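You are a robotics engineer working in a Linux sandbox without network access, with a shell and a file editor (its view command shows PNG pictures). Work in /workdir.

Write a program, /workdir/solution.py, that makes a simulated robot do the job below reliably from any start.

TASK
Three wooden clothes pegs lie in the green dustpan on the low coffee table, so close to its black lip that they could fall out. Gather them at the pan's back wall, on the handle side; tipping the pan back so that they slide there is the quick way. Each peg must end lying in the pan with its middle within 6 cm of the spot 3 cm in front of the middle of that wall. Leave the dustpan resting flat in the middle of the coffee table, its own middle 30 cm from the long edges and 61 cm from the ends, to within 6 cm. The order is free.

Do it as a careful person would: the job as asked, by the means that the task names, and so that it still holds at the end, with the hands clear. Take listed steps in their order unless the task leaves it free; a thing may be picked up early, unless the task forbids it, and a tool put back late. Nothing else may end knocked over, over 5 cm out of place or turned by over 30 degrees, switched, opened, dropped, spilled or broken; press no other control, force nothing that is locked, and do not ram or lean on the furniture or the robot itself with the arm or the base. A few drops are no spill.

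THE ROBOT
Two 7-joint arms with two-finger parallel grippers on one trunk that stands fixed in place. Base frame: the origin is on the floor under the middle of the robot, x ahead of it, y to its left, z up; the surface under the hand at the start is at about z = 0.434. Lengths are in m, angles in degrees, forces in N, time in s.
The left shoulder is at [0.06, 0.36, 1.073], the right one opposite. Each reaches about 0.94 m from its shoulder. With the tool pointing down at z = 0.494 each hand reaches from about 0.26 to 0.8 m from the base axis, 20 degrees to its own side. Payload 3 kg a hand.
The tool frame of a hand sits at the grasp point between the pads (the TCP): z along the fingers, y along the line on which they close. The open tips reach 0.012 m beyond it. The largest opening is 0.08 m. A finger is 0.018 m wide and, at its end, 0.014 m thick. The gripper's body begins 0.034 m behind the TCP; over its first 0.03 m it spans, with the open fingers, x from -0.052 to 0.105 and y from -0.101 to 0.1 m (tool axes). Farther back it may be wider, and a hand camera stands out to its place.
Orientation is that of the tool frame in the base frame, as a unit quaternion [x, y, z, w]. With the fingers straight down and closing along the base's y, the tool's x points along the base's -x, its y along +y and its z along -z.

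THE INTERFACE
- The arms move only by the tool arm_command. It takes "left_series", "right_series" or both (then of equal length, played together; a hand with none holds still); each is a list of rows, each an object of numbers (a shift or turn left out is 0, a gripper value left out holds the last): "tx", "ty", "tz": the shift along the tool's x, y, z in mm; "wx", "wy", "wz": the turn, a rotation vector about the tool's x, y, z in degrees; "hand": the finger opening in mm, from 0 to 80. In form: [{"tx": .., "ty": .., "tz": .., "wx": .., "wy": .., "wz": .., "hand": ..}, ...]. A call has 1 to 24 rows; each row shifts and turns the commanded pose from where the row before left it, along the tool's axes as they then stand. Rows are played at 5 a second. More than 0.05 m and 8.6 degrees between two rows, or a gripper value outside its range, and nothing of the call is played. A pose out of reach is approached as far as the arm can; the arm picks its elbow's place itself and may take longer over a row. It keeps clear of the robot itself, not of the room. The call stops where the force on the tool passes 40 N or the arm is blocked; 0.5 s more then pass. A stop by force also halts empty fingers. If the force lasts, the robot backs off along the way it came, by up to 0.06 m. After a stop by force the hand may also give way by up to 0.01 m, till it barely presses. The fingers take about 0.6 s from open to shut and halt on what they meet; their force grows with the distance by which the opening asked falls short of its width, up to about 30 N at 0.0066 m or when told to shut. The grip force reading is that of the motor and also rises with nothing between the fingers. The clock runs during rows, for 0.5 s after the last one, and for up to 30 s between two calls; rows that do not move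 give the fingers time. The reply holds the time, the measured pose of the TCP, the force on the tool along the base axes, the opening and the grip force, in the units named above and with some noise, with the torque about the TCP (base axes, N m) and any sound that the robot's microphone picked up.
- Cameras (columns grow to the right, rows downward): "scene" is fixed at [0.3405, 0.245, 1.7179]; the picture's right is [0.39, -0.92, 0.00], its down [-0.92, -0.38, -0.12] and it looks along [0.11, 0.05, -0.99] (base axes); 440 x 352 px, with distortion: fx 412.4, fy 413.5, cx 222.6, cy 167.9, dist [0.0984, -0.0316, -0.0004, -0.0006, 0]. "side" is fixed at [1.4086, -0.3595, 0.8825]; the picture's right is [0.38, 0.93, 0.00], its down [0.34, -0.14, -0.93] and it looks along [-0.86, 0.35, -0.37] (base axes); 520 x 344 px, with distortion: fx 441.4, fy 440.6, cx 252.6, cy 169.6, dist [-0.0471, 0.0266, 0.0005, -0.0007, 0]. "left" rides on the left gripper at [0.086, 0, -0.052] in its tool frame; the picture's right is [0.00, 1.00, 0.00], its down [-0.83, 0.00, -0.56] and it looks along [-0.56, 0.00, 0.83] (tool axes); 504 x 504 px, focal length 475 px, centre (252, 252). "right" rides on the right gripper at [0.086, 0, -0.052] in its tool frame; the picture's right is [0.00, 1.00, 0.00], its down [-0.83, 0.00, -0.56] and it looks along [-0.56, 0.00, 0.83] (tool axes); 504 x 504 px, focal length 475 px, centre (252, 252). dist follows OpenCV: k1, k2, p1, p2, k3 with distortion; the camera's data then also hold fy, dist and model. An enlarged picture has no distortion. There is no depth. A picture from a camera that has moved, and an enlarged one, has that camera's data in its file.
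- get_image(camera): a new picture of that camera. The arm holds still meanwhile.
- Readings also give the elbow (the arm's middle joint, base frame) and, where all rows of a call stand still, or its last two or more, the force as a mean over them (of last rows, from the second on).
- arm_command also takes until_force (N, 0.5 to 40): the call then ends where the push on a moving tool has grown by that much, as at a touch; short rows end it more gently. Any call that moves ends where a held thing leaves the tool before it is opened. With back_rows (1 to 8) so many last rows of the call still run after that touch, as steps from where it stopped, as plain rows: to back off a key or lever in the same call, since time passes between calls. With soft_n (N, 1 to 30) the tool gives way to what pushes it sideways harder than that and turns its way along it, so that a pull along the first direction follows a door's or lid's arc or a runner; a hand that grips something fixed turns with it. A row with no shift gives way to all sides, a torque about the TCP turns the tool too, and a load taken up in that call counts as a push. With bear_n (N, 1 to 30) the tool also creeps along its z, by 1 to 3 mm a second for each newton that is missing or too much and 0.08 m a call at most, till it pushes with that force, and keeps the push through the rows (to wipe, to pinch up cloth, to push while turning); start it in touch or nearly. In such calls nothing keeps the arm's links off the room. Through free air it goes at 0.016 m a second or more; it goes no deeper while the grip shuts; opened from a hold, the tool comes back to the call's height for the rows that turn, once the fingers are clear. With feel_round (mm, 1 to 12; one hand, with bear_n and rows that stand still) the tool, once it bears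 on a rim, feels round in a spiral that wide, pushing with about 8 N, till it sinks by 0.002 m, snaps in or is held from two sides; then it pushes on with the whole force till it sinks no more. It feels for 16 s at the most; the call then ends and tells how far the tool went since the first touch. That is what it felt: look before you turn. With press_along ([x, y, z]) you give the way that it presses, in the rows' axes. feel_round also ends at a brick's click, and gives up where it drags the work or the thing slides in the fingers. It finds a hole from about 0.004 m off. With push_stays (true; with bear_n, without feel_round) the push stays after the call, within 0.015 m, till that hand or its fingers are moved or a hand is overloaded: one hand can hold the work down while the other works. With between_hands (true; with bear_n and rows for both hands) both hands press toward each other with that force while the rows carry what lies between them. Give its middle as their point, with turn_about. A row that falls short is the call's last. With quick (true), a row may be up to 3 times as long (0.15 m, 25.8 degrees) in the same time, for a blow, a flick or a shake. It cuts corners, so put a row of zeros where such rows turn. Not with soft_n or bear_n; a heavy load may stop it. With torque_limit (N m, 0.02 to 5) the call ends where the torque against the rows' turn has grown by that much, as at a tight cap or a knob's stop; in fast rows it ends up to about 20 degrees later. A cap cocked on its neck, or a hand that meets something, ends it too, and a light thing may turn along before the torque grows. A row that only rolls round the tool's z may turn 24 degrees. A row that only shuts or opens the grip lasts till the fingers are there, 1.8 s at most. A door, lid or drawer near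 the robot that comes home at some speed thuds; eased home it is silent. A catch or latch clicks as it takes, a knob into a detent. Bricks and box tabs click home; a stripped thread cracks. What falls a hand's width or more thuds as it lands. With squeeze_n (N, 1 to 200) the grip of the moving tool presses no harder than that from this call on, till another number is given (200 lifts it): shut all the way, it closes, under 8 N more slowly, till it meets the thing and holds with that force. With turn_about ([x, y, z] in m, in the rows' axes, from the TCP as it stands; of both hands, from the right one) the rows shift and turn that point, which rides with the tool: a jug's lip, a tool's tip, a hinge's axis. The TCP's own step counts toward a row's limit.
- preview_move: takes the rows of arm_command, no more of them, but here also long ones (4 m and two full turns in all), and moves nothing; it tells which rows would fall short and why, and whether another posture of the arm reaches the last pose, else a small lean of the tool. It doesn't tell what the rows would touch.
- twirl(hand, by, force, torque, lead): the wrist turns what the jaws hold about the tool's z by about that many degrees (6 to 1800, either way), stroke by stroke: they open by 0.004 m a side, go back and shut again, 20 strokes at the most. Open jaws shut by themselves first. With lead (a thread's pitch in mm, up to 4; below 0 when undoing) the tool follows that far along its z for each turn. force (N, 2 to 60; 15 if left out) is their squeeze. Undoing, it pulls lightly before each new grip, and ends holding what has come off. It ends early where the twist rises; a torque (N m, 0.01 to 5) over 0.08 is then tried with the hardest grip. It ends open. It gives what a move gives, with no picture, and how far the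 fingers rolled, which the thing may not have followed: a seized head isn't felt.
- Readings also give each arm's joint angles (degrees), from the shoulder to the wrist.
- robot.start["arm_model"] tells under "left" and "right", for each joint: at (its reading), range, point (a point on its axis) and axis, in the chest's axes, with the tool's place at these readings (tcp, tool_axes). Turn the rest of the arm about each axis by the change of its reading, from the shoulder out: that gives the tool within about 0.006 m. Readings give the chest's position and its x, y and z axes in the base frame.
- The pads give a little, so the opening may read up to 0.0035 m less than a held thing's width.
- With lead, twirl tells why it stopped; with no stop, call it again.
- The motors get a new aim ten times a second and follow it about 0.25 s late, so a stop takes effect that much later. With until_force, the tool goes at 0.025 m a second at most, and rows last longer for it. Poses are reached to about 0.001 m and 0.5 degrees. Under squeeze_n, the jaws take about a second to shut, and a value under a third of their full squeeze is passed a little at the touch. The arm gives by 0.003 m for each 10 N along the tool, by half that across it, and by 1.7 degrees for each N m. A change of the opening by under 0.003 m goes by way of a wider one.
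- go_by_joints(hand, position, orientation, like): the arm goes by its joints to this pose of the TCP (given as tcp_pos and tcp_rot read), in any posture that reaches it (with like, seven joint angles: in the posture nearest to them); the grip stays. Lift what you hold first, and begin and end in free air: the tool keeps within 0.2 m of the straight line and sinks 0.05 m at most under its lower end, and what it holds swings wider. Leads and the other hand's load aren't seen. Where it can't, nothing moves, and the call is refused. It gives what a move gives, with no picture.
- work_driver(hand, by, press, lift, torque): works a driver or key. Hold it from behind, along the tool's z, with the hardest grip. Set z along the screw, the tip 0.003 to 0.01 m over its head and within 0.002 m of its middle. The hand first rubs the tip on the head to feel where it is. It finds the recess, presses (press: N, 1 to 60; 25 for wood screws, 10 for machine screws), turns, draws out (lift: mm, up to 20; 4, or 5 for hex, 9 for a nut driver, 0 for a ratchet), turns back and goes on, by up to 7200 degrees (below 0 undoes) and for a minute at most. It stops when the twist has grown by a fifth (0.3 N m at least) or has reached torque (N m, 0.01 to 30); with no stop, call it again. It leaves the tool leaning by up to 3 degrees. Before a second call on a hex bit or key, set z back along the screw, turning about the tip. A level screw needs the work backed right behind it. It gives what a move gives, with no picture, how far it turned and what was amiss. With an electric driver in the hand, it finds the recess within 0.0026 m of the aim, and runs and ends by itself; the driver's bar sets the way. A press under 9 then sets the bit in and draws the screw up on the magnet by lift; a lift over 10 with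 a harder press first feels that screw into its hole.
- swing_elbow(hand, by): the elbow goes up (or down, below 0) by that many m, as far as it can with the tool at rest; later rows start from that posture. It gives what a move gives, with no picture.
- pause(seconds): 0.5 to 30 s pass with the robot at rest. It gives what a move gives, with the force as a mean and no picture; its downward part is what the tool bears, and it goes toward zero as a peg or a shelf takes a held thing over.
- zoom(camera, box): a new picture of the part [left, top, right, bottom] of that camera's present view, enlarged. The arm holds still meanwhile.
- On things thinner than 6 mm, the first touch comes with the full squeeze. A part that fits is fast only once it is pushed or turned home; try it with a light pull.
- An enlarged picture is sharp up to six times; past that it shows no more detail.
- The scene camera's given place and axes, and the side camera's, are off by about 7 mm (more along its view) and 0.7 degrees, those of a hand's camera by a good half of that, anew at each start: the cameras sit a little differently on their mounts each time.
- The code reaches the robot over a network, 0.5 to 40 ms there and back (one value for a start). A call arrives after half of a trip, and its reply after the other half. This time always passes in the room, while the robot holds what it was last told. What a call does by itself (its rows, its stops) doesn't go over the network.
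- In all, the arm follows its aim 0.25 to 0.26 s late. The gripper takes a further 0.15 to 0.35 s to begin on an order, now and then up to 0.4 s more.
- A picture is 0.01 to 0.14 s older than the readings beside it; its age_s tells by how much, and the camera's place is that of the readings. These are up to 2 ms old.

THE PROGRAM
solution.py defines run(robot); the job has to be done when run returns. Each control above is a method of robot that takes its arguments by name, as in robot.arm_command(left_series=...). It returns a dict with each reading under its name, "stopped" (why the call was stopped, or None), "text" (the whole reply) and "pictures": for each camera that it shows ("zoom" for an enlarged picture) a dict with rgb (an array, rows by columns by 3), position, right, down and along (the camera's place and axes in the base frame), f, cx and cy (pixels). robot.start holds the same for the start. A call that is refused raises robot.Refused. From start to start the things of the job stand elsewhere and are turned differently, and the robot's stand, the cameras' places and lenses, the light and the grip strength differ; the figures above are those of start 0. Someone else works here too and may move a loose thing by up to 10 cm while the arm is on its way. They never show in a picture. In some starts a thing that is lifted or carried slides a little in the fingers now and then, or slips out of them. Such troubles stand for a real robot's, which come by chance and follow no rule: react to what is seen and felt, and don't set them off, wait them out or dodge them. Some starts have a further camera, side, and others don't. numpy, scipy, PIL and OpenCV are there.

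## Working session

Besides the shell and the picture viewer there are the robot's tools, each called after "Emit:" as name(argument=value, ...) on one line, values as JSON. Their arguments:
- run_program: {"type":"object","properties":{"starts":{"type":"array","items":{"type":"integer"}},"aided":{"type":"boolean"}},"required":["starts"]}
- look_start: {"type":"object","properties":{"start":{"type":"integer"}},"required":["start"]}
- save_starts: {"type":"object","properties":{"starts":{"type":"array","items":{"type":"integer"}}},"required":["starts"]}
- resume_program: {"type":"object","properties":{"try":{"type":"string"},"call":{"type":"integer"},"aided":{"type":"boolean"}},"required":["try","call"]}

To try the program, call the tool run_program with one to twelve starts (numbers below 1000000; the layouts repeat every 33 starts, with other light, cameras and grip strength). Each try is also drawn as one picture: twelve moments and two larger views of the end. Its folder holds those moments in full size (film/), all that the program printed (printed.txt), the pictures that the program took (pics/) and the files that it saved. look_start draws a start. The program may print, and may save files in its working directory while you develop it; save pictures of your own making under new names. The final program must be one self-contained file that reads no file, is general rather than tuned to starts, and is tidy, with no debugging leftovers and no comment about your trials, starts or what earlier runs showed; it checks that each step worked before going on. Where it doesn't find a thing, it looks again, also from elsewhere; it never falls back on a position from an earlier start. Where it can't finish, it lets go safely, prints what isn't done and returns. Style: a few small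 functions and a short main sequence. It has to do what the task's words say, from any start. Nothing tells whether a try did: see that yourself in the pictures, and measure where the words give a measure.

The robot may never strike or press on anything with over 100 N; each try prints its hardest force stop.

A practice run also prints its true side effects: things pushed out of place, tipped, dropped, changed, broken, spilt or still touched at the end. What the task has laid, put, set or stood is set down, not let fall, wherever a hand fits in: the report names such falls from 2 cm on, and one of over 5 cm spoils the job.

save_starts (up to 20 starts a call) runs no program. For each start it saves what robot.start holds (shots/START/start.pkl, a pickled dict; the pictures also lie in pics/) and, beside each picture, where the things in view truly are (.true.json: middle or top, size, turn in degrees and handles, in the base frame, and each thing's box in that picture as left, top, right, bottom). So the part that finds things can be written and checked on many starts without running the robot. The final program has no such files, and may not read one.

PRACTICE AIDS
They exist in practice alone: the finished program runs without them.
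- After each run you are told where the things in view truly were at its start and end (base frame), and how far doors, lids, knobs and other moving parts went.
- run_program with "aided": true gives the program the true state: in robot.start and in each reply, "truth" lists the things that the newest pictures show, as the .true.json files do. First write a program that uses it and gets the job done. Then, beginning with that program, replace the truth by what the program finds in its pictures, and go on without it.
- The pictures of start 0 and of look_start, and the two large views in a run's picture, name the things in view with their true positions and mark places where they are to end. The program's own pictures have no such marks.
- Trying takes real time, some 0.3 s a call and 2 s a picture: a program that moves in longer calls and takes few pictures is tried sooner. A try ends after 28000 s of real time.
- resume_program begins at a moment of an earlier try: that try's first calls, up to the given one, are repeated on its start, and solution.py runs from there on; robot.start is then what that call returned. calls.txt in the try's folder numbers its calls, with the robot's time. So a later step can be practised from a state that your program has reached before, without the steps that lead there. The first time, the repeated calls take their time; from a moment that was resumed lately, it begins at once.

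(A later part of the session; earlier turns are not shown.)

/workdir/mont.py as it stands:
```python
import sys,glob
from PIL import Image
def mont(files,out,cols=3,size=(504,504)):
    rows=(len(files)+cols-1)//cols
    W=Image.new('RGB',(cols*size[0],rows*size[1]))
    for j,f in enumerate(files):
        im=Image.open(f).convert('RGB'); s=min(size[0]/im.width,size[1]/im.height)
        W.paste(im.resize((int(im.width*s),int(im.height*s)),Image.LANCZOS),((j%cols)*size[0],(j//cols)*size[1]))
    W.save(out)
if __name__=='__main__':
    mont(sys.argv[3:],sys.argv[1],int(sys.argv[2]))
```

```bash
cd /workdir && cut -c1-260 runs/013_start45/trace.txt | sed -n 50,95p; echo; grep -E "find_pegs|refine|slide_in|tip_back" runs/013_start41/trace.txt | cut -c1-220 | head -40; grep -E "find_pegs|refine|slide_in|tip_back" runs/013_start79/trace.txt | cut -c1-220 | head -30
```

```text
33 arm left 66.1 [0.3819, 0.1249, 0.4537] F [-0.5, -0.5, 0.3] T [0.0, 0.0, 0.02] w 0.012 g 4.4 q [38, 79, -6, 114, -24, -15, -30] pan [0.493, 0.086, 0.434] 0.0 tilt 0 [[-131, -51, 9, 88], [-144, 8, 9, 90], [-111, 13, 10, 90]] 
34 arm left 67.8 [0.3817, 0.1253, 0.4537] F [-0.6, -0.4, -0.1] T [-0.01, 0.02, 0.02] w 0.0201 g 0.0 q [38, 79, -6, 114, -24, -15, -30] pan [0.493, 0.086, 0.434] 0.0 tilt 0 [[-131, -51, 9, 88], [-145, 8, 9, 91], [-111, 13, 9, 90]] 
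35 arm left 70.1 [0.3815, 0.1254, 0.6145] F [0.3, 0.3, 0.1] T [0.0, -0.03, 0.0] w 0.0201 g 0.0 q [37, 50, -6, 139, -27, -10, -30] pan [0.493, 0.086, 0.434] 0.0 tilt 0 [[-131, -51, 9, 88], [-145, 8, 9, 91], [-111, 13, 9, 90]] 
    slide_inward -> None 0.1
36 go_ left 72.4 [0.4275, 0.0878, 0.7633] F [-0.2, 0.0, -0.3] T [0.01, 0.01, 0.0] w 0.0201 g 0.0 q [24, 33, 7, 122, 16, 56, 19] pan [0.493, 0.086, 0.434] 0.0 tilt 0 [[-131, -51, 9, 88], [-145, 8, 9, 91], [-111, 13, 9, 90]] 
37 get_image {'camera': 'left'}
    refine -> (array([0.4937, 0.0836, 0.4301, 0.1293]), (0.01641948366216838)) 0.2
38 go_ left 74.6 [0.3836, 0.0407, 0.7628] F [-0.2, 0.4, -0.6] T [0.0, 0.0, 0.02] w 0.0201 g 0.1 q [57, 32, -6, 124, -22, 53, -21] pan [0.493, 0.086, 0.434] 0.0 tilt 0 [[-131, -51, 9, 88], [-145, 8, 9, 91], [-111, 13, 9, 90]] 
39 get_image {'camera': 'left'}
    refine -> (array([ 0.4913,  0.0889,  0.4289, -0.0642]), (0.02479988141120664)) 0.1
    locate_pan -> array([ 0.4952,  0.0875,  0.434 , -0.0642]) 0.5
40 go_ left 76.5 [0.4176, 0.0876, 0.723] F [-0.5, 0.0, -0.1] T [0.0, 0.01, 0.02] w 0.0201 g 0.1 q [23, 38, 8, 121, 15, 51, 18] pan [0.493, 0.086, 0.434] 0.0 tilt 0 [[-131, -51, 9, 88], [-145, 8, 9, 91], [-111, 13, 9, 90]] 
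41 get_image {'camera': 'left'}
    refine -> (array([ 0.4938,  0.0838,  0.4286, -0.0457]), (0.13217498848121834)) 0.1
    locate_pegs RAISED the dustpan is not seen lying flat
42 go_ left 78.8 [0.502, 0.3603, 1.0986] F [0.4, -0.2, -0.6] T [0.0, 0.01, -0.01] w 0.0201 g 0.0 q [4, 3, -4, 109, 0, 102, 0] pan [0.493, 0.086, 0.434] 0.0 tilt 0 [[-131, -51, 9, 88], [-145, 8, 9, 91], [-111, 13, 9, 90]] 
43 get_image {'camera': 'scene'}
44 get_image {'camera': 'left'}
45 get_image {'camera': 'right'}
    find_table -> (array([0.445, 0.085, 0.434]), 87) 4.4
    find_green_patch -> array([0.4259, 0.0769, 0.454 ]) 0.0
46 go_ left 85.2 [0.4673, 0.0769, 0.7623] F [0.4, -0.2, -0.2] T [0.0, 0.01, 0.01] w 0.0201 g 0.1 q [21, 38, 9, 113, 12, 60, 20] pan [0.493, 0.086, 0.434] 0.0 tilt 0 [[-131, -51, 9, 88], [-145, 8, 9, 91], [-111, 13, 9, 90]] 
47 get_image {'camera': 'left'}
    refine -> (array([ 0.4939,  0.0838,  0.4305, -0.044 ]), (0.022658144148115494)) 0.1
48 go_ left 87.2 [0.3845, 0.042, 0.7627] F [-0.9, -0.4, 0.1] T [-0.03, -0.02, 0.02] w 0.0201 g 0.1 q [57, 32, -6, 124, -22, 54, -22] pan [0.493, 0.086, 0.434] 0.0 tilt 0 [[-131, -51, 9, 88], [-145, 8, 9, 91], [-111, 13, 9, 90]] 
49 get_image {'camera': 'left'}
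    refine -> (array([ 0.4913,  0.0889,  0.4307, -0.0014]), (0.02851739117586217)) 0.1
    locate_pan -> array([ 0.4952,  0.0876,  0.434 , -0.0014]) 0.5
50 go_ left 89.1 [0.4172, 0.0873, 0.7226] F [0.2, 0.6, -0.3] T [-0.01, 0.03, -0.02] w 0.0201 g 0.1 q [23, 38, 8, 121, 15, 51, 19] pan [0.493, 0.086, 0.434] 0.0 tilt 0 [[-131, -51, 9, 88], [-145, 8, 9, 91], [-111, 13, 9, 90]] 
51 get_image {'camera': 'left'}
    refine -> (array([ 0.4939,  0.0843,  0.4297, -0.0295]), (0.13749683700642237)) 0.1
    locate_pegs RAISED the dustpan is not seen lying flat
52 go_ left 91.3 [0.5022, 0.3603, 1.099] F [-0.7, 0.1, -0.1] T [-0.02, 0.01, 0.01] w 0.0201 g 0.1 q [4, 3, -4, 109, 0, 102, 0] pan [0.493, 0.086, 0.434] 0.0 tilt 0 [[-131, -51, 9, 88], [-145, 8, 9, 91], [-111, 13, 9, 90]] 
53 get_image {'camera': 'scene'}
54 get_image {'camera': 'left'}
55 get_image {'camera': 'right'}
    find_table -> (array([0.445, 0.085, 0.434]), 87) 4.5
    find_green_patch -> array([0.4257, 0.076 , 0.454 ]) 0.0
56 go_ left 97.9 [0.4679, 0.0755, 0.7629] F [-0.3, 0.2, 0.3] T [0.01, 0.0, -0.02] w 0.0201 g 0.1 q [21, 38, 9, 112, 12, 61, 21] pan [0.493, 0.086, 0.434] 0.0 tilt 0 [[-131, -51, 9, 88], [-145, 8, 9, 91], [-111, 13, 9, 90]] 
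57 get_image {'camera': 'left'}
    refine -> (array([ 0.4946,  0.0838,  0.4307, -0.0084]), (0.02220847692262378)) 0.1
58 go_ left 99.9 [0.3845, 0.042, 0.7626] F [0.4, -0.4, 0.3] T [0.0, -0.03, -0.01] w 0.0201 g 0.2 q [58, 32, -7, 124, -21, 53, -22] pan [0.493, 0.086, 0.434] 0.0 tilt 0 [[-131, -51, 9, 88], [-145, 8, 9, 91], [-111, 13, 9, 90]] 
59 get_image {'camera': 'left'}
    refine -> (array([ 0.4916,  0.0889,  0.4287, -0.0757]), (0.02583776082633344)) 0.1
    locate_pan -> array([ 0.4957,  0.0878,  0.434 , -0.0757]) 0.5
60 go_ left 101.8 [0.4184, 0.0879, 0.7233] F [0.3, 0.5, 0.5] T [-0.04, 0.02, -0.01] w 0.0201 g 0.1 q [23, 38, 8, 121, 15, 51, 18] pan [0.493, 0.086, 0.434] 0.0 tilt 0 [[-131, -51, 9, 88], [-145, 8, 9, 91], [-111, 13, 9, 90]] 

    refine -> (array([ 0.6241, -0.1493,  0.4352, -0.0121]), (0.01808840996579802)) 0.1
    refine -> (array([ 0.6218, -0.1487,  0.4348, -0.2584]), (0.010585754722430825)) 0.1
    refine -> (array([-0.0004,  0.0002]), (0.03187561459821511)) 0.1
    refine -> (array([0.4994, 0.0985, 0.426 , 0.1518]), (0.018062791849972223)) 0.1
    refine -> (array([0.505 , 0.0945, 0.4263, 0.1453]), (0.01397875349845015)) 0.1
    refine -> (array([0.4989, 0.0993, 0.4255, 0.0767]), (0.014178079649630701)) 0.1
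    find_pegs -> [((-0.13199999999999992), (-0.047999999999999945), 90), ((-0.13199999999999992), (0.05200000000000014), 90), ((-0.14599999999999994), (0.010000000000000106), 90)] 1.3
    refine -> (array([ 0.007 , -0.0014]), (0.10019749192237103)) 0.0
    slide_inward -> None 0.1
    refine -> (array([0.4993, 0.0991, 0.4253, 0.0323]), (0.03429515351741278)) 0.1
    refine -> (array([0.5042, 0.0952, 0.4257, 0.0471]), (0.040815709055701796)) 0.1
    refine -> (array([ 0.4999,  0.0982,  0.4254, -0.0904]), (0.09181220958179778)) 0.1
    find_pegs -> [((-0.14599999999999994), (0.010000000000000106), 90), ((-0.1119999999999999), (0.01600000000000011), 90), ((-0.13199999999999992), (-0.047999999999999945), 90)] 1.3
    refine -> (array([0.0068, 0.0022]), (0.1568921067662905)) 0.1
    slide_inward -> None 0.1
    refine -> (array([ 0.4995,  0.0985,  0.4259, -0.0709]), (0.03905046661230407)) 0.1
    refine -> (array([0.5046, 0.0953, 0.4241, 0.1123]), (0.037624335481119285)) 0.1
    refine -> (array([ 0.4992,  0.0985,  0.4253, -0.0421]), (0.08668063008910977)) 0.2
    find_pegs -> [((-0.06799999999999987), (-0.059999999999999956), 90), ((-0.12999999999999992), (-0.015999999999999917), 90), ((-0.14399999999999993), (0.010000000000000106), 90)] 1.3
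    refine -> (array([-0.001 ,  0.0023]), (0.037496623715025656)) 0.1
    tip_back -> None 0.2
    refine -> (array([0.4976, 0.1004, 0.4255, 0.0605]), (0.023911303113151972)) 0.1
    refine -> (array([0.5037, 0.0962, 0.426 , 0.5405]), (0.028872184999773138)) 0.1
    refine -> (array([ 0.4792,  0.099 ,  0.4203, -0.0255]), (0.21159519378078273)) 0.1
    refine -> (array([0.5003, 0.0997, 0.4258, 0.4904]), (0.08515188481754243)) 0.1
    refine -> (array([0.5036, 0.0958, 0.4258, 0.5887]), (0.02499924382202595)) 0.1
    refine -> (array([0.4982, 0.0998, 0.4247, 0.5158]), (0.14965530922977732)) 0.1
    refine -> (array([0.5002, 0.1003, 0.4259, 0.5635]), (0.0845996140858659)) 0.1
    refine -> (array([0.5038, 0.0963, 0.4261, 0.6108]), (0.025609995915712405)) 0.1
    refine -> (array([0.4989, 0.0998, 0.4245, 0.4831]), (0.14998328980430503)) 0.1
    refine -> (array([0.4996, 0.0997, 0.4254, 0.3126]), (0.0841003428983938)) 0.1
    refine -> (array([0.5027, 0.0953, 0.4256, 0.2419]), (0.025336560278324004)) 0.2
    refine -> (array([0.4983, 0.0998, 0.4249, 0.3259]), (0.15167063255998414)) 0.1
    refine -> (array([0.4994, 0.1001, 0.4257, 0.3131]), (0.08425024526450833)) 0.1
    refine -> (array([0.5035, 0.0961, 0.4255, 0.506 ]), (0.026945201332122314)) 0.1
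    refine -> (array([0.4983, 0.1002, 0.4255, 0.2615]), (0.15141036407647088)) 0.1
    refine -> (array([0.4994, 0.1006, 0.4256, 0.3048]), (0.08590851969052342)) 0.1
    refine -> (array([0.5027, 0.0947, 0.426 , 0.2224]), (0.028136893614450553)) 0.1
    refine -> (array([0.4981, 0.0999, 0.4247, 0.3743]), (0.14904286669473268)) 0.1
    refine -> (array([0.4994, 0.1004, 0.4259, 0.3175]), (0.08488003621548212)) 0.1
    refine -> (array([  0.4869,   0.101 ,   0.4325, 179.9522]), (0.020289728597608865)) 0.1
    refine -> (array([  0.4843,   0.0994,   0.4337, 179.8686]), (0.01215606347357694)) 0.1
    refine -> (array([-0.0078, -0.0021]), (0.23694673211895007)) 0.1
    refine -> (array([  0.4086,  -0.1372,   0.4341, 180.3973]), (0.020960547399419688)) 0.1
    refine -> (array([  0.4078,  -0.1345,   0.4342, 180.471 ]), (0.026090325913807208)) 0.1
    refine -> (array([  0.4083,  -0.1369,   0.4338, 180.495 ]), (0.018988899698756345)) 0.2
    find_pegs -> None 0.0
    refine -> (array([  0.4087,  -0.1381,   0.435 , 180.2406]), (0.021117453124773068)) 0.1
    find_pegs -> None 0.0
    refine -> (array([  0.408 ,  -0.1365,   0.4342, 180.3339]), (0.029918638522578887)) 0.1
    find_pegs -> None 0.0
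    refine -> (array([  0.4083,  -0.1363,   0.4316, 180.6724]), (0.02873763816172193)) 0.1
    refine -> (array([  0.4077,  -0.1348,   0.4359, 180.4188]), (0.02608496900088569)) 0.1
    refine -> (array([  0.4087,  -0.1372,   0.4335, 180.2361]), (0.019011137957451824)) 0.1
    find_pegs -> None 0.0
    refine -> (array([  0.4086,  -0.1381,   0.4349, 180.2663]), (0.01971574659849207)) 0.1
    find_pegs -> None 0.0
    refine -> (array([  0.409 ,  -0.1367,   0.4327, 180.1916]), (0.029048510148265438)) 0.1
    find_pegs -> None 0.0
    refine -> (array([  0.4076,  -0.1359,   0.4329, 180.4735]), (0.02829861111111111)) 0.1
    refine -> (array([  0.4079,  -0.1351,   0.4356, 180.3357]), (0.022785172463145844)) 0.1
    refine -> (array([  0.4084,  -0.1372,   0.4338, 180.3541]), (0.01914543960558751)) 0.2
    find_pegs -> None 0.0
    refine -> (array([  0.4087,  -0.1382,   0.4348, 180.3038]), (0.02161060437415979)) 0.1
    find_pegs -> None 0.0
    refine -> (array([  0.4081,  -0.1366,   0.4341, 180.3807]), (0.03089803220035778)) 0.1
    find_pegs -> None 0.1
    refine -> (array([  0.4081,  -0.1361,   0.4327, 180.6023]), (0.02737620532153991)) 0.1
    refine -> (array([  0.4075,  -0.1352,   0.4357, 180.3013]), (0.024338882044523395)) 0.1
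    refine -> (array([  0.4084,  -0.1369,   0.4338, 180.3771]), (0.01985088317614131)) 0.1
```

```bash
cd /workdir && ls runs/013_start41/pics | grep png | head -40 | tr '\n' ' '; echo; ls runs/013_start79/pics | grep png | head -30 | tr '\n' ' '; python3 mont.py /tmp/m1.png 3 runs/013_start45/pics/033_left.png runs/013_start45/pics/048_left.png runs/013_start45/pics/050_left.png runs/013_start45/pics/053_left.png
```

```text
000_left.png 000_right.png 000_scene.png 000_side.png 004_scene.png 005_left.png 006_right.png 009_right.png 011_right.png 016_right.png 028_left.png 030_left.png 033_left.png 038_left.png 047_left.png 049_left.png 052_left.png 057_left.png 066_left.png 068_left.png 071_left.png 075_left.png 095_left.png 098_left.png 100_left.png 102_scene.png 103_left.png 104_right.png 106_left.png 109_left.png 111_left.png 113_scene.png 114_left.png 115_right.png 117_left.png 120_left.png 122_left.png 124_scene.png 125_left.png 126_right.png 
000_left.png 000_right.png 000_scene.png 000_side.png 004_scene.png 005_left.png 006_right.png 009_left.png 011_left.png 016_left.png 027_right.png 029_right.png 032_right.png 034_right.png 036_right.png 038_scene.png 039_left.png 040_right.png 043_right.png 045_right.png 047_right.png 050_right.png 052_right.png 054_scene.png 055_left.png 056_right.png 059_right.png 061_right.png 063_right.png 066_right.png 
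```

View /tmp/m1.png

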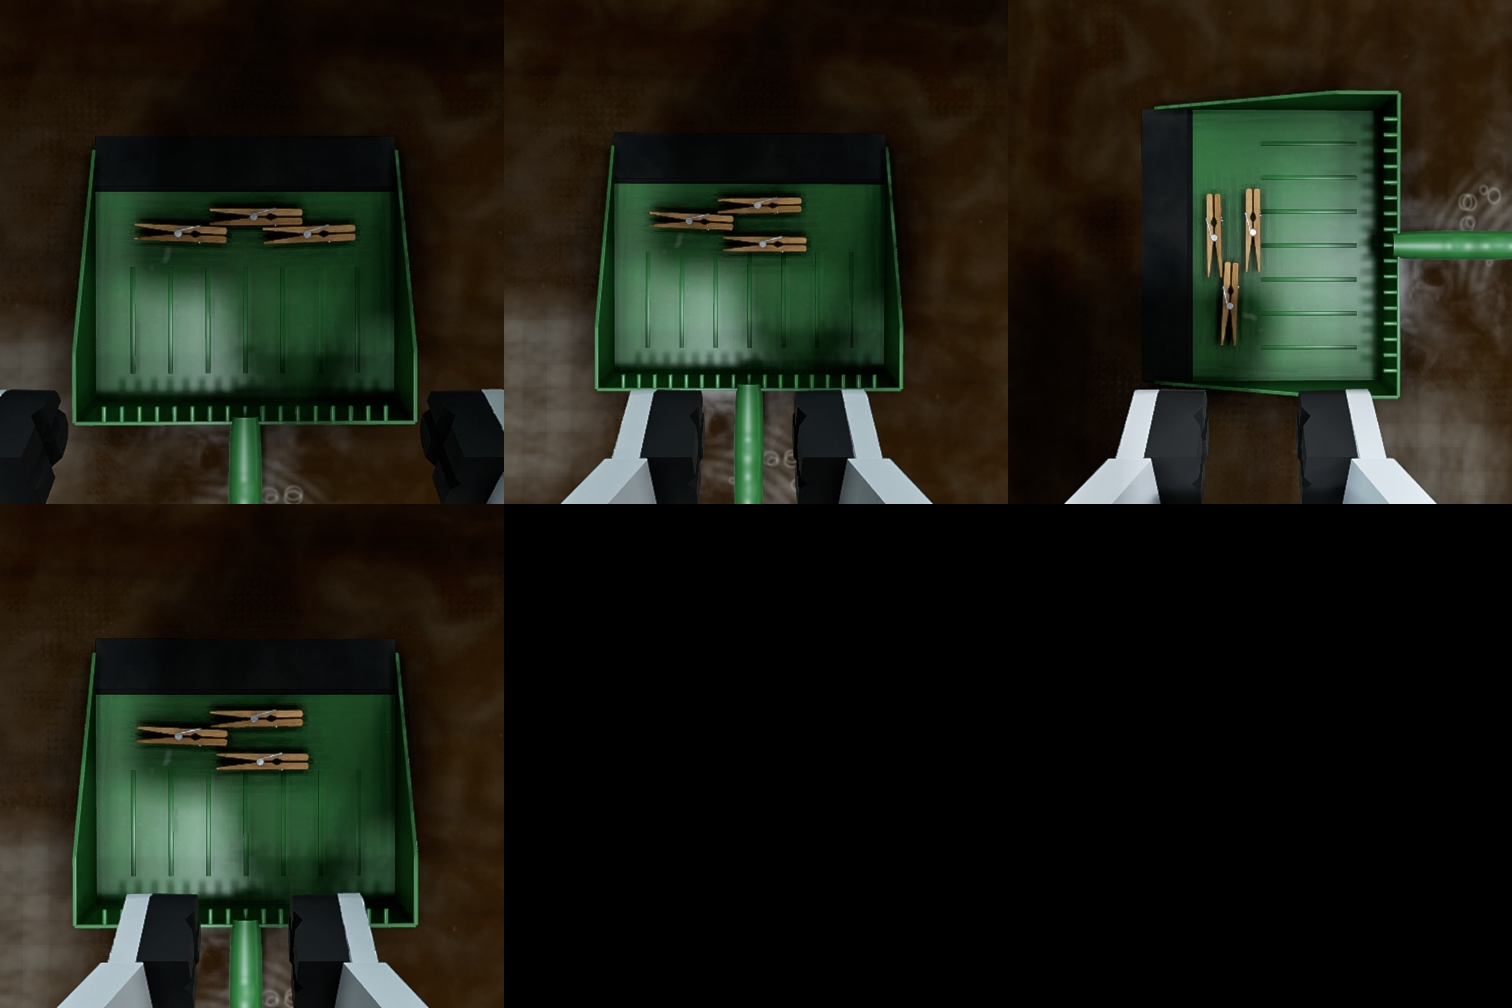

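```bash
cd /workdir && python3 mont.py /tmp/m1.png 3 runs/013_start41/pics/066_left.png runs/013_start41/pics/068_left.png runs/013_start41/pics/071_left.png runs/013_start79/pics/027_right.png runs/013_start79/pics/029_right.png runs/013_start79/pics/032_right.png; sed -n 60,85p runs/013_start41/trace.txt | cut -c1-260
```

```text
    locate_pan -> array([0.4998, 0.0947, 0.434 , 0.0471]) 0.4
40 go_ left 72.3 [0.4218, 0.095, 0.7226] F [0.0, 0.2, -0.8] T [0.02, 0.03, 0.01] w 0.0198 g 0.0 q [22, 38, 8, 122, 15, 51, 18] pan [0.5, 0.094, 0.434] 0.0 tilt 0 [[-132, -50, 9, 87], [-145, 9, 9, 90], [-112, 15, 9, 90]] 
41 get_image {'camera': 'left'}
    refine -> (array([ 0.4999,  0.0982,  0.4254, -0.0904]), (0.09181220958179778)) 0.1
    find_pegs -> [((-0.14599999999999994), (0.010000000000000106), 90), ((-0.1119999999999999), (0.01600000000000011), 90), ((-0.13199999999999992), (-0.047999999999999945), 90)] 1.3
    locate_pegs -> [((-0.14599999999999994), (0.010000000000000106), 90), ((-0.1119999999999999), (0.01600000000000011), 90), ((-0.13199999999999992), (-0.047999999999999945), 90)] 1.5
42 preview_move every row is in reach
43 arm left 76.8 [0.3698, 0.0243, 0.5332] F [0.1, 0.6, -0.5] T [0.03, -0.03, 0.01] w 0.0198 g 0.0 q [45, 66, -2, 119, -26, -4, -21] pan [0.5, 0.094, 0.434] 0.0 tilt 0 [[-132, -50, 9, 87], [-145, 9, 9, 90], [-112, 15, 9, 90]] 
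44 arm left 78.5 [0.3698, 0.0245, 0.5332] F [0.7, -0.4, -0.8] T [0.0, -0.02, 0.0] w 0.0359 g 0.2 q [45, 66, -2, 119, -25, -4, -20] pan [0.5, 0.094, 0.434] 0.0 tilt 0 [[-132, -50, 9, 87], [-145, 9, 9, 90], [-112, 15, 9, 90]] 
45 get_image {'camera': 'left'}
    refine -> (array([0.0068, 0.0022]), (0.1568921067662905)) 0.1
    still_there -> np.True_ 0.1
46 arm left 83.1 [0.3708, 0.0246, 0.4534] F [-0.7, -0.1, -0.7] T [0.0, 0.01, 0.01] w 0.0359 g 0.0 q [45, 80, -2, 105, -24, -5, -21] pan [0.5, 0.094, 0.434] 0.0 tilt 0 [[-132, -50, 9, 87], [-145, 9, 9, 90], [-68, -61, 9, 90]] 
47 arm left 86.9 [0.3707, 0.0246, 0.4531] F [-0.6, 0.9, 0.6] T [0.01, -0.04, 0.02] w 0.0118 g 6.0 q [45, 80, -2, 105, -24, -5, -21] pan [0.5, 0.094, 0.434] 0.0 tilt 0 [[-129, -49, 9, 90], [-145, 9, 9, 90], [-68, -61, 9, 90]] 
48 arm left 88.8 [0.3713, 0.0562, 0.4539] F [-0.2, 0.2, -0.1] T [0.02, -0.03, 0.02] w 0.0118 g 5.6 q [44, 79, -4, 109, -25, -9, -22] pan [0.5, 0.094, 0.434] 0.0 tilt 0 [[-129, -18, 10, 90], [-145, 9, 9, 90], [-68, -61, 9, 90]] 
49 arm left 90.5 [0.3711, 0.0571, 0.4537] F [0.1, 0.0, 0.0] T [-0.01, 0.01, 0.0] w 0.0202 g 0.0 q [44, 79, -4, 109, -25, -9, -22] pan [0.5, 0.094, 0.434] 0.0 tilt 0 [[-129, -17, 9, 90], [-145, 9, 9, 90], [-68, -61, 9, 90]] 
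50 arm left 92.8 [0.3704, 0.0569, 0.6137] F [-0.4, 0.7, -1.1] T [0.01, -0.03, 0.03] w 0.0202 g 0.0 q [42, 51, -3, 133, -28, -4, -22] pan [0.5, 0.094, 0.434] 0.0 tilt 0 [[-129, -17, 9, 90], [-145, 9, 9, 90], [-68, -61, 9, 90]] 
    slide_inward -> None 0.1
51 go_ left 95.0 [0.4315, 0.0948, 0.7633] F [0.4, -0.4, 0.1] T [-0.03, -0.01, -0.01] w 0.0202 g 0.0 q [23, 33, 7, 122, 15, 56, 18] pan [0.5, 0.094, 0.434] 0.0 tilt 0 [[-129, -17, 9, 90], [-145, 9, 9, 90], [-68, -61, 9, 90]] 
52 get_image {'camera': 'left'}
    refine -> (array([ 0.4995,  0.0985,  0.4259, -0.0709]), (0.03905046661230407)) 0.1
53 go_ left 96.9 [0.3896, 0.0566, 0.763] F [0.4, 0.6, -0.3] T [-0.04, 0.01, 0.02] w 0.0202 g 0.1 q [57, 31, -7, 126, -22, 52, -22] pan [0.5, 0.094, 0.434] 0.0 tilt 0 [[-129, -17, 9, 90], [-145, 9, 9, 90], [-68, -61, 9, 90]] 
54 get_image {'camera': 'left'}
    refine -> (array([0.5046, 0.0953, 0.4241, 0.1123]), (0.037624335481119285)) 0.1
    locate_pan -> array([0.5005, 0.0943, 0.434 , 0.1123]) 0.5
55 go_ left 98.8 [0.4227, 0.0941, 0.7233] F [-0.2, -0.2, 0.6] T [0.01, -0.02, 0.0] w 0.0202 g 0.1 q [23, 38, 8, 121, 15, 52, 18] pan [0.5, 0.094, 0.434] 0.0 tilt 0 [[-129, -17, 9, 90], [-145, 9, 9, 90], [-68, -61, 9, 90]] 
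```

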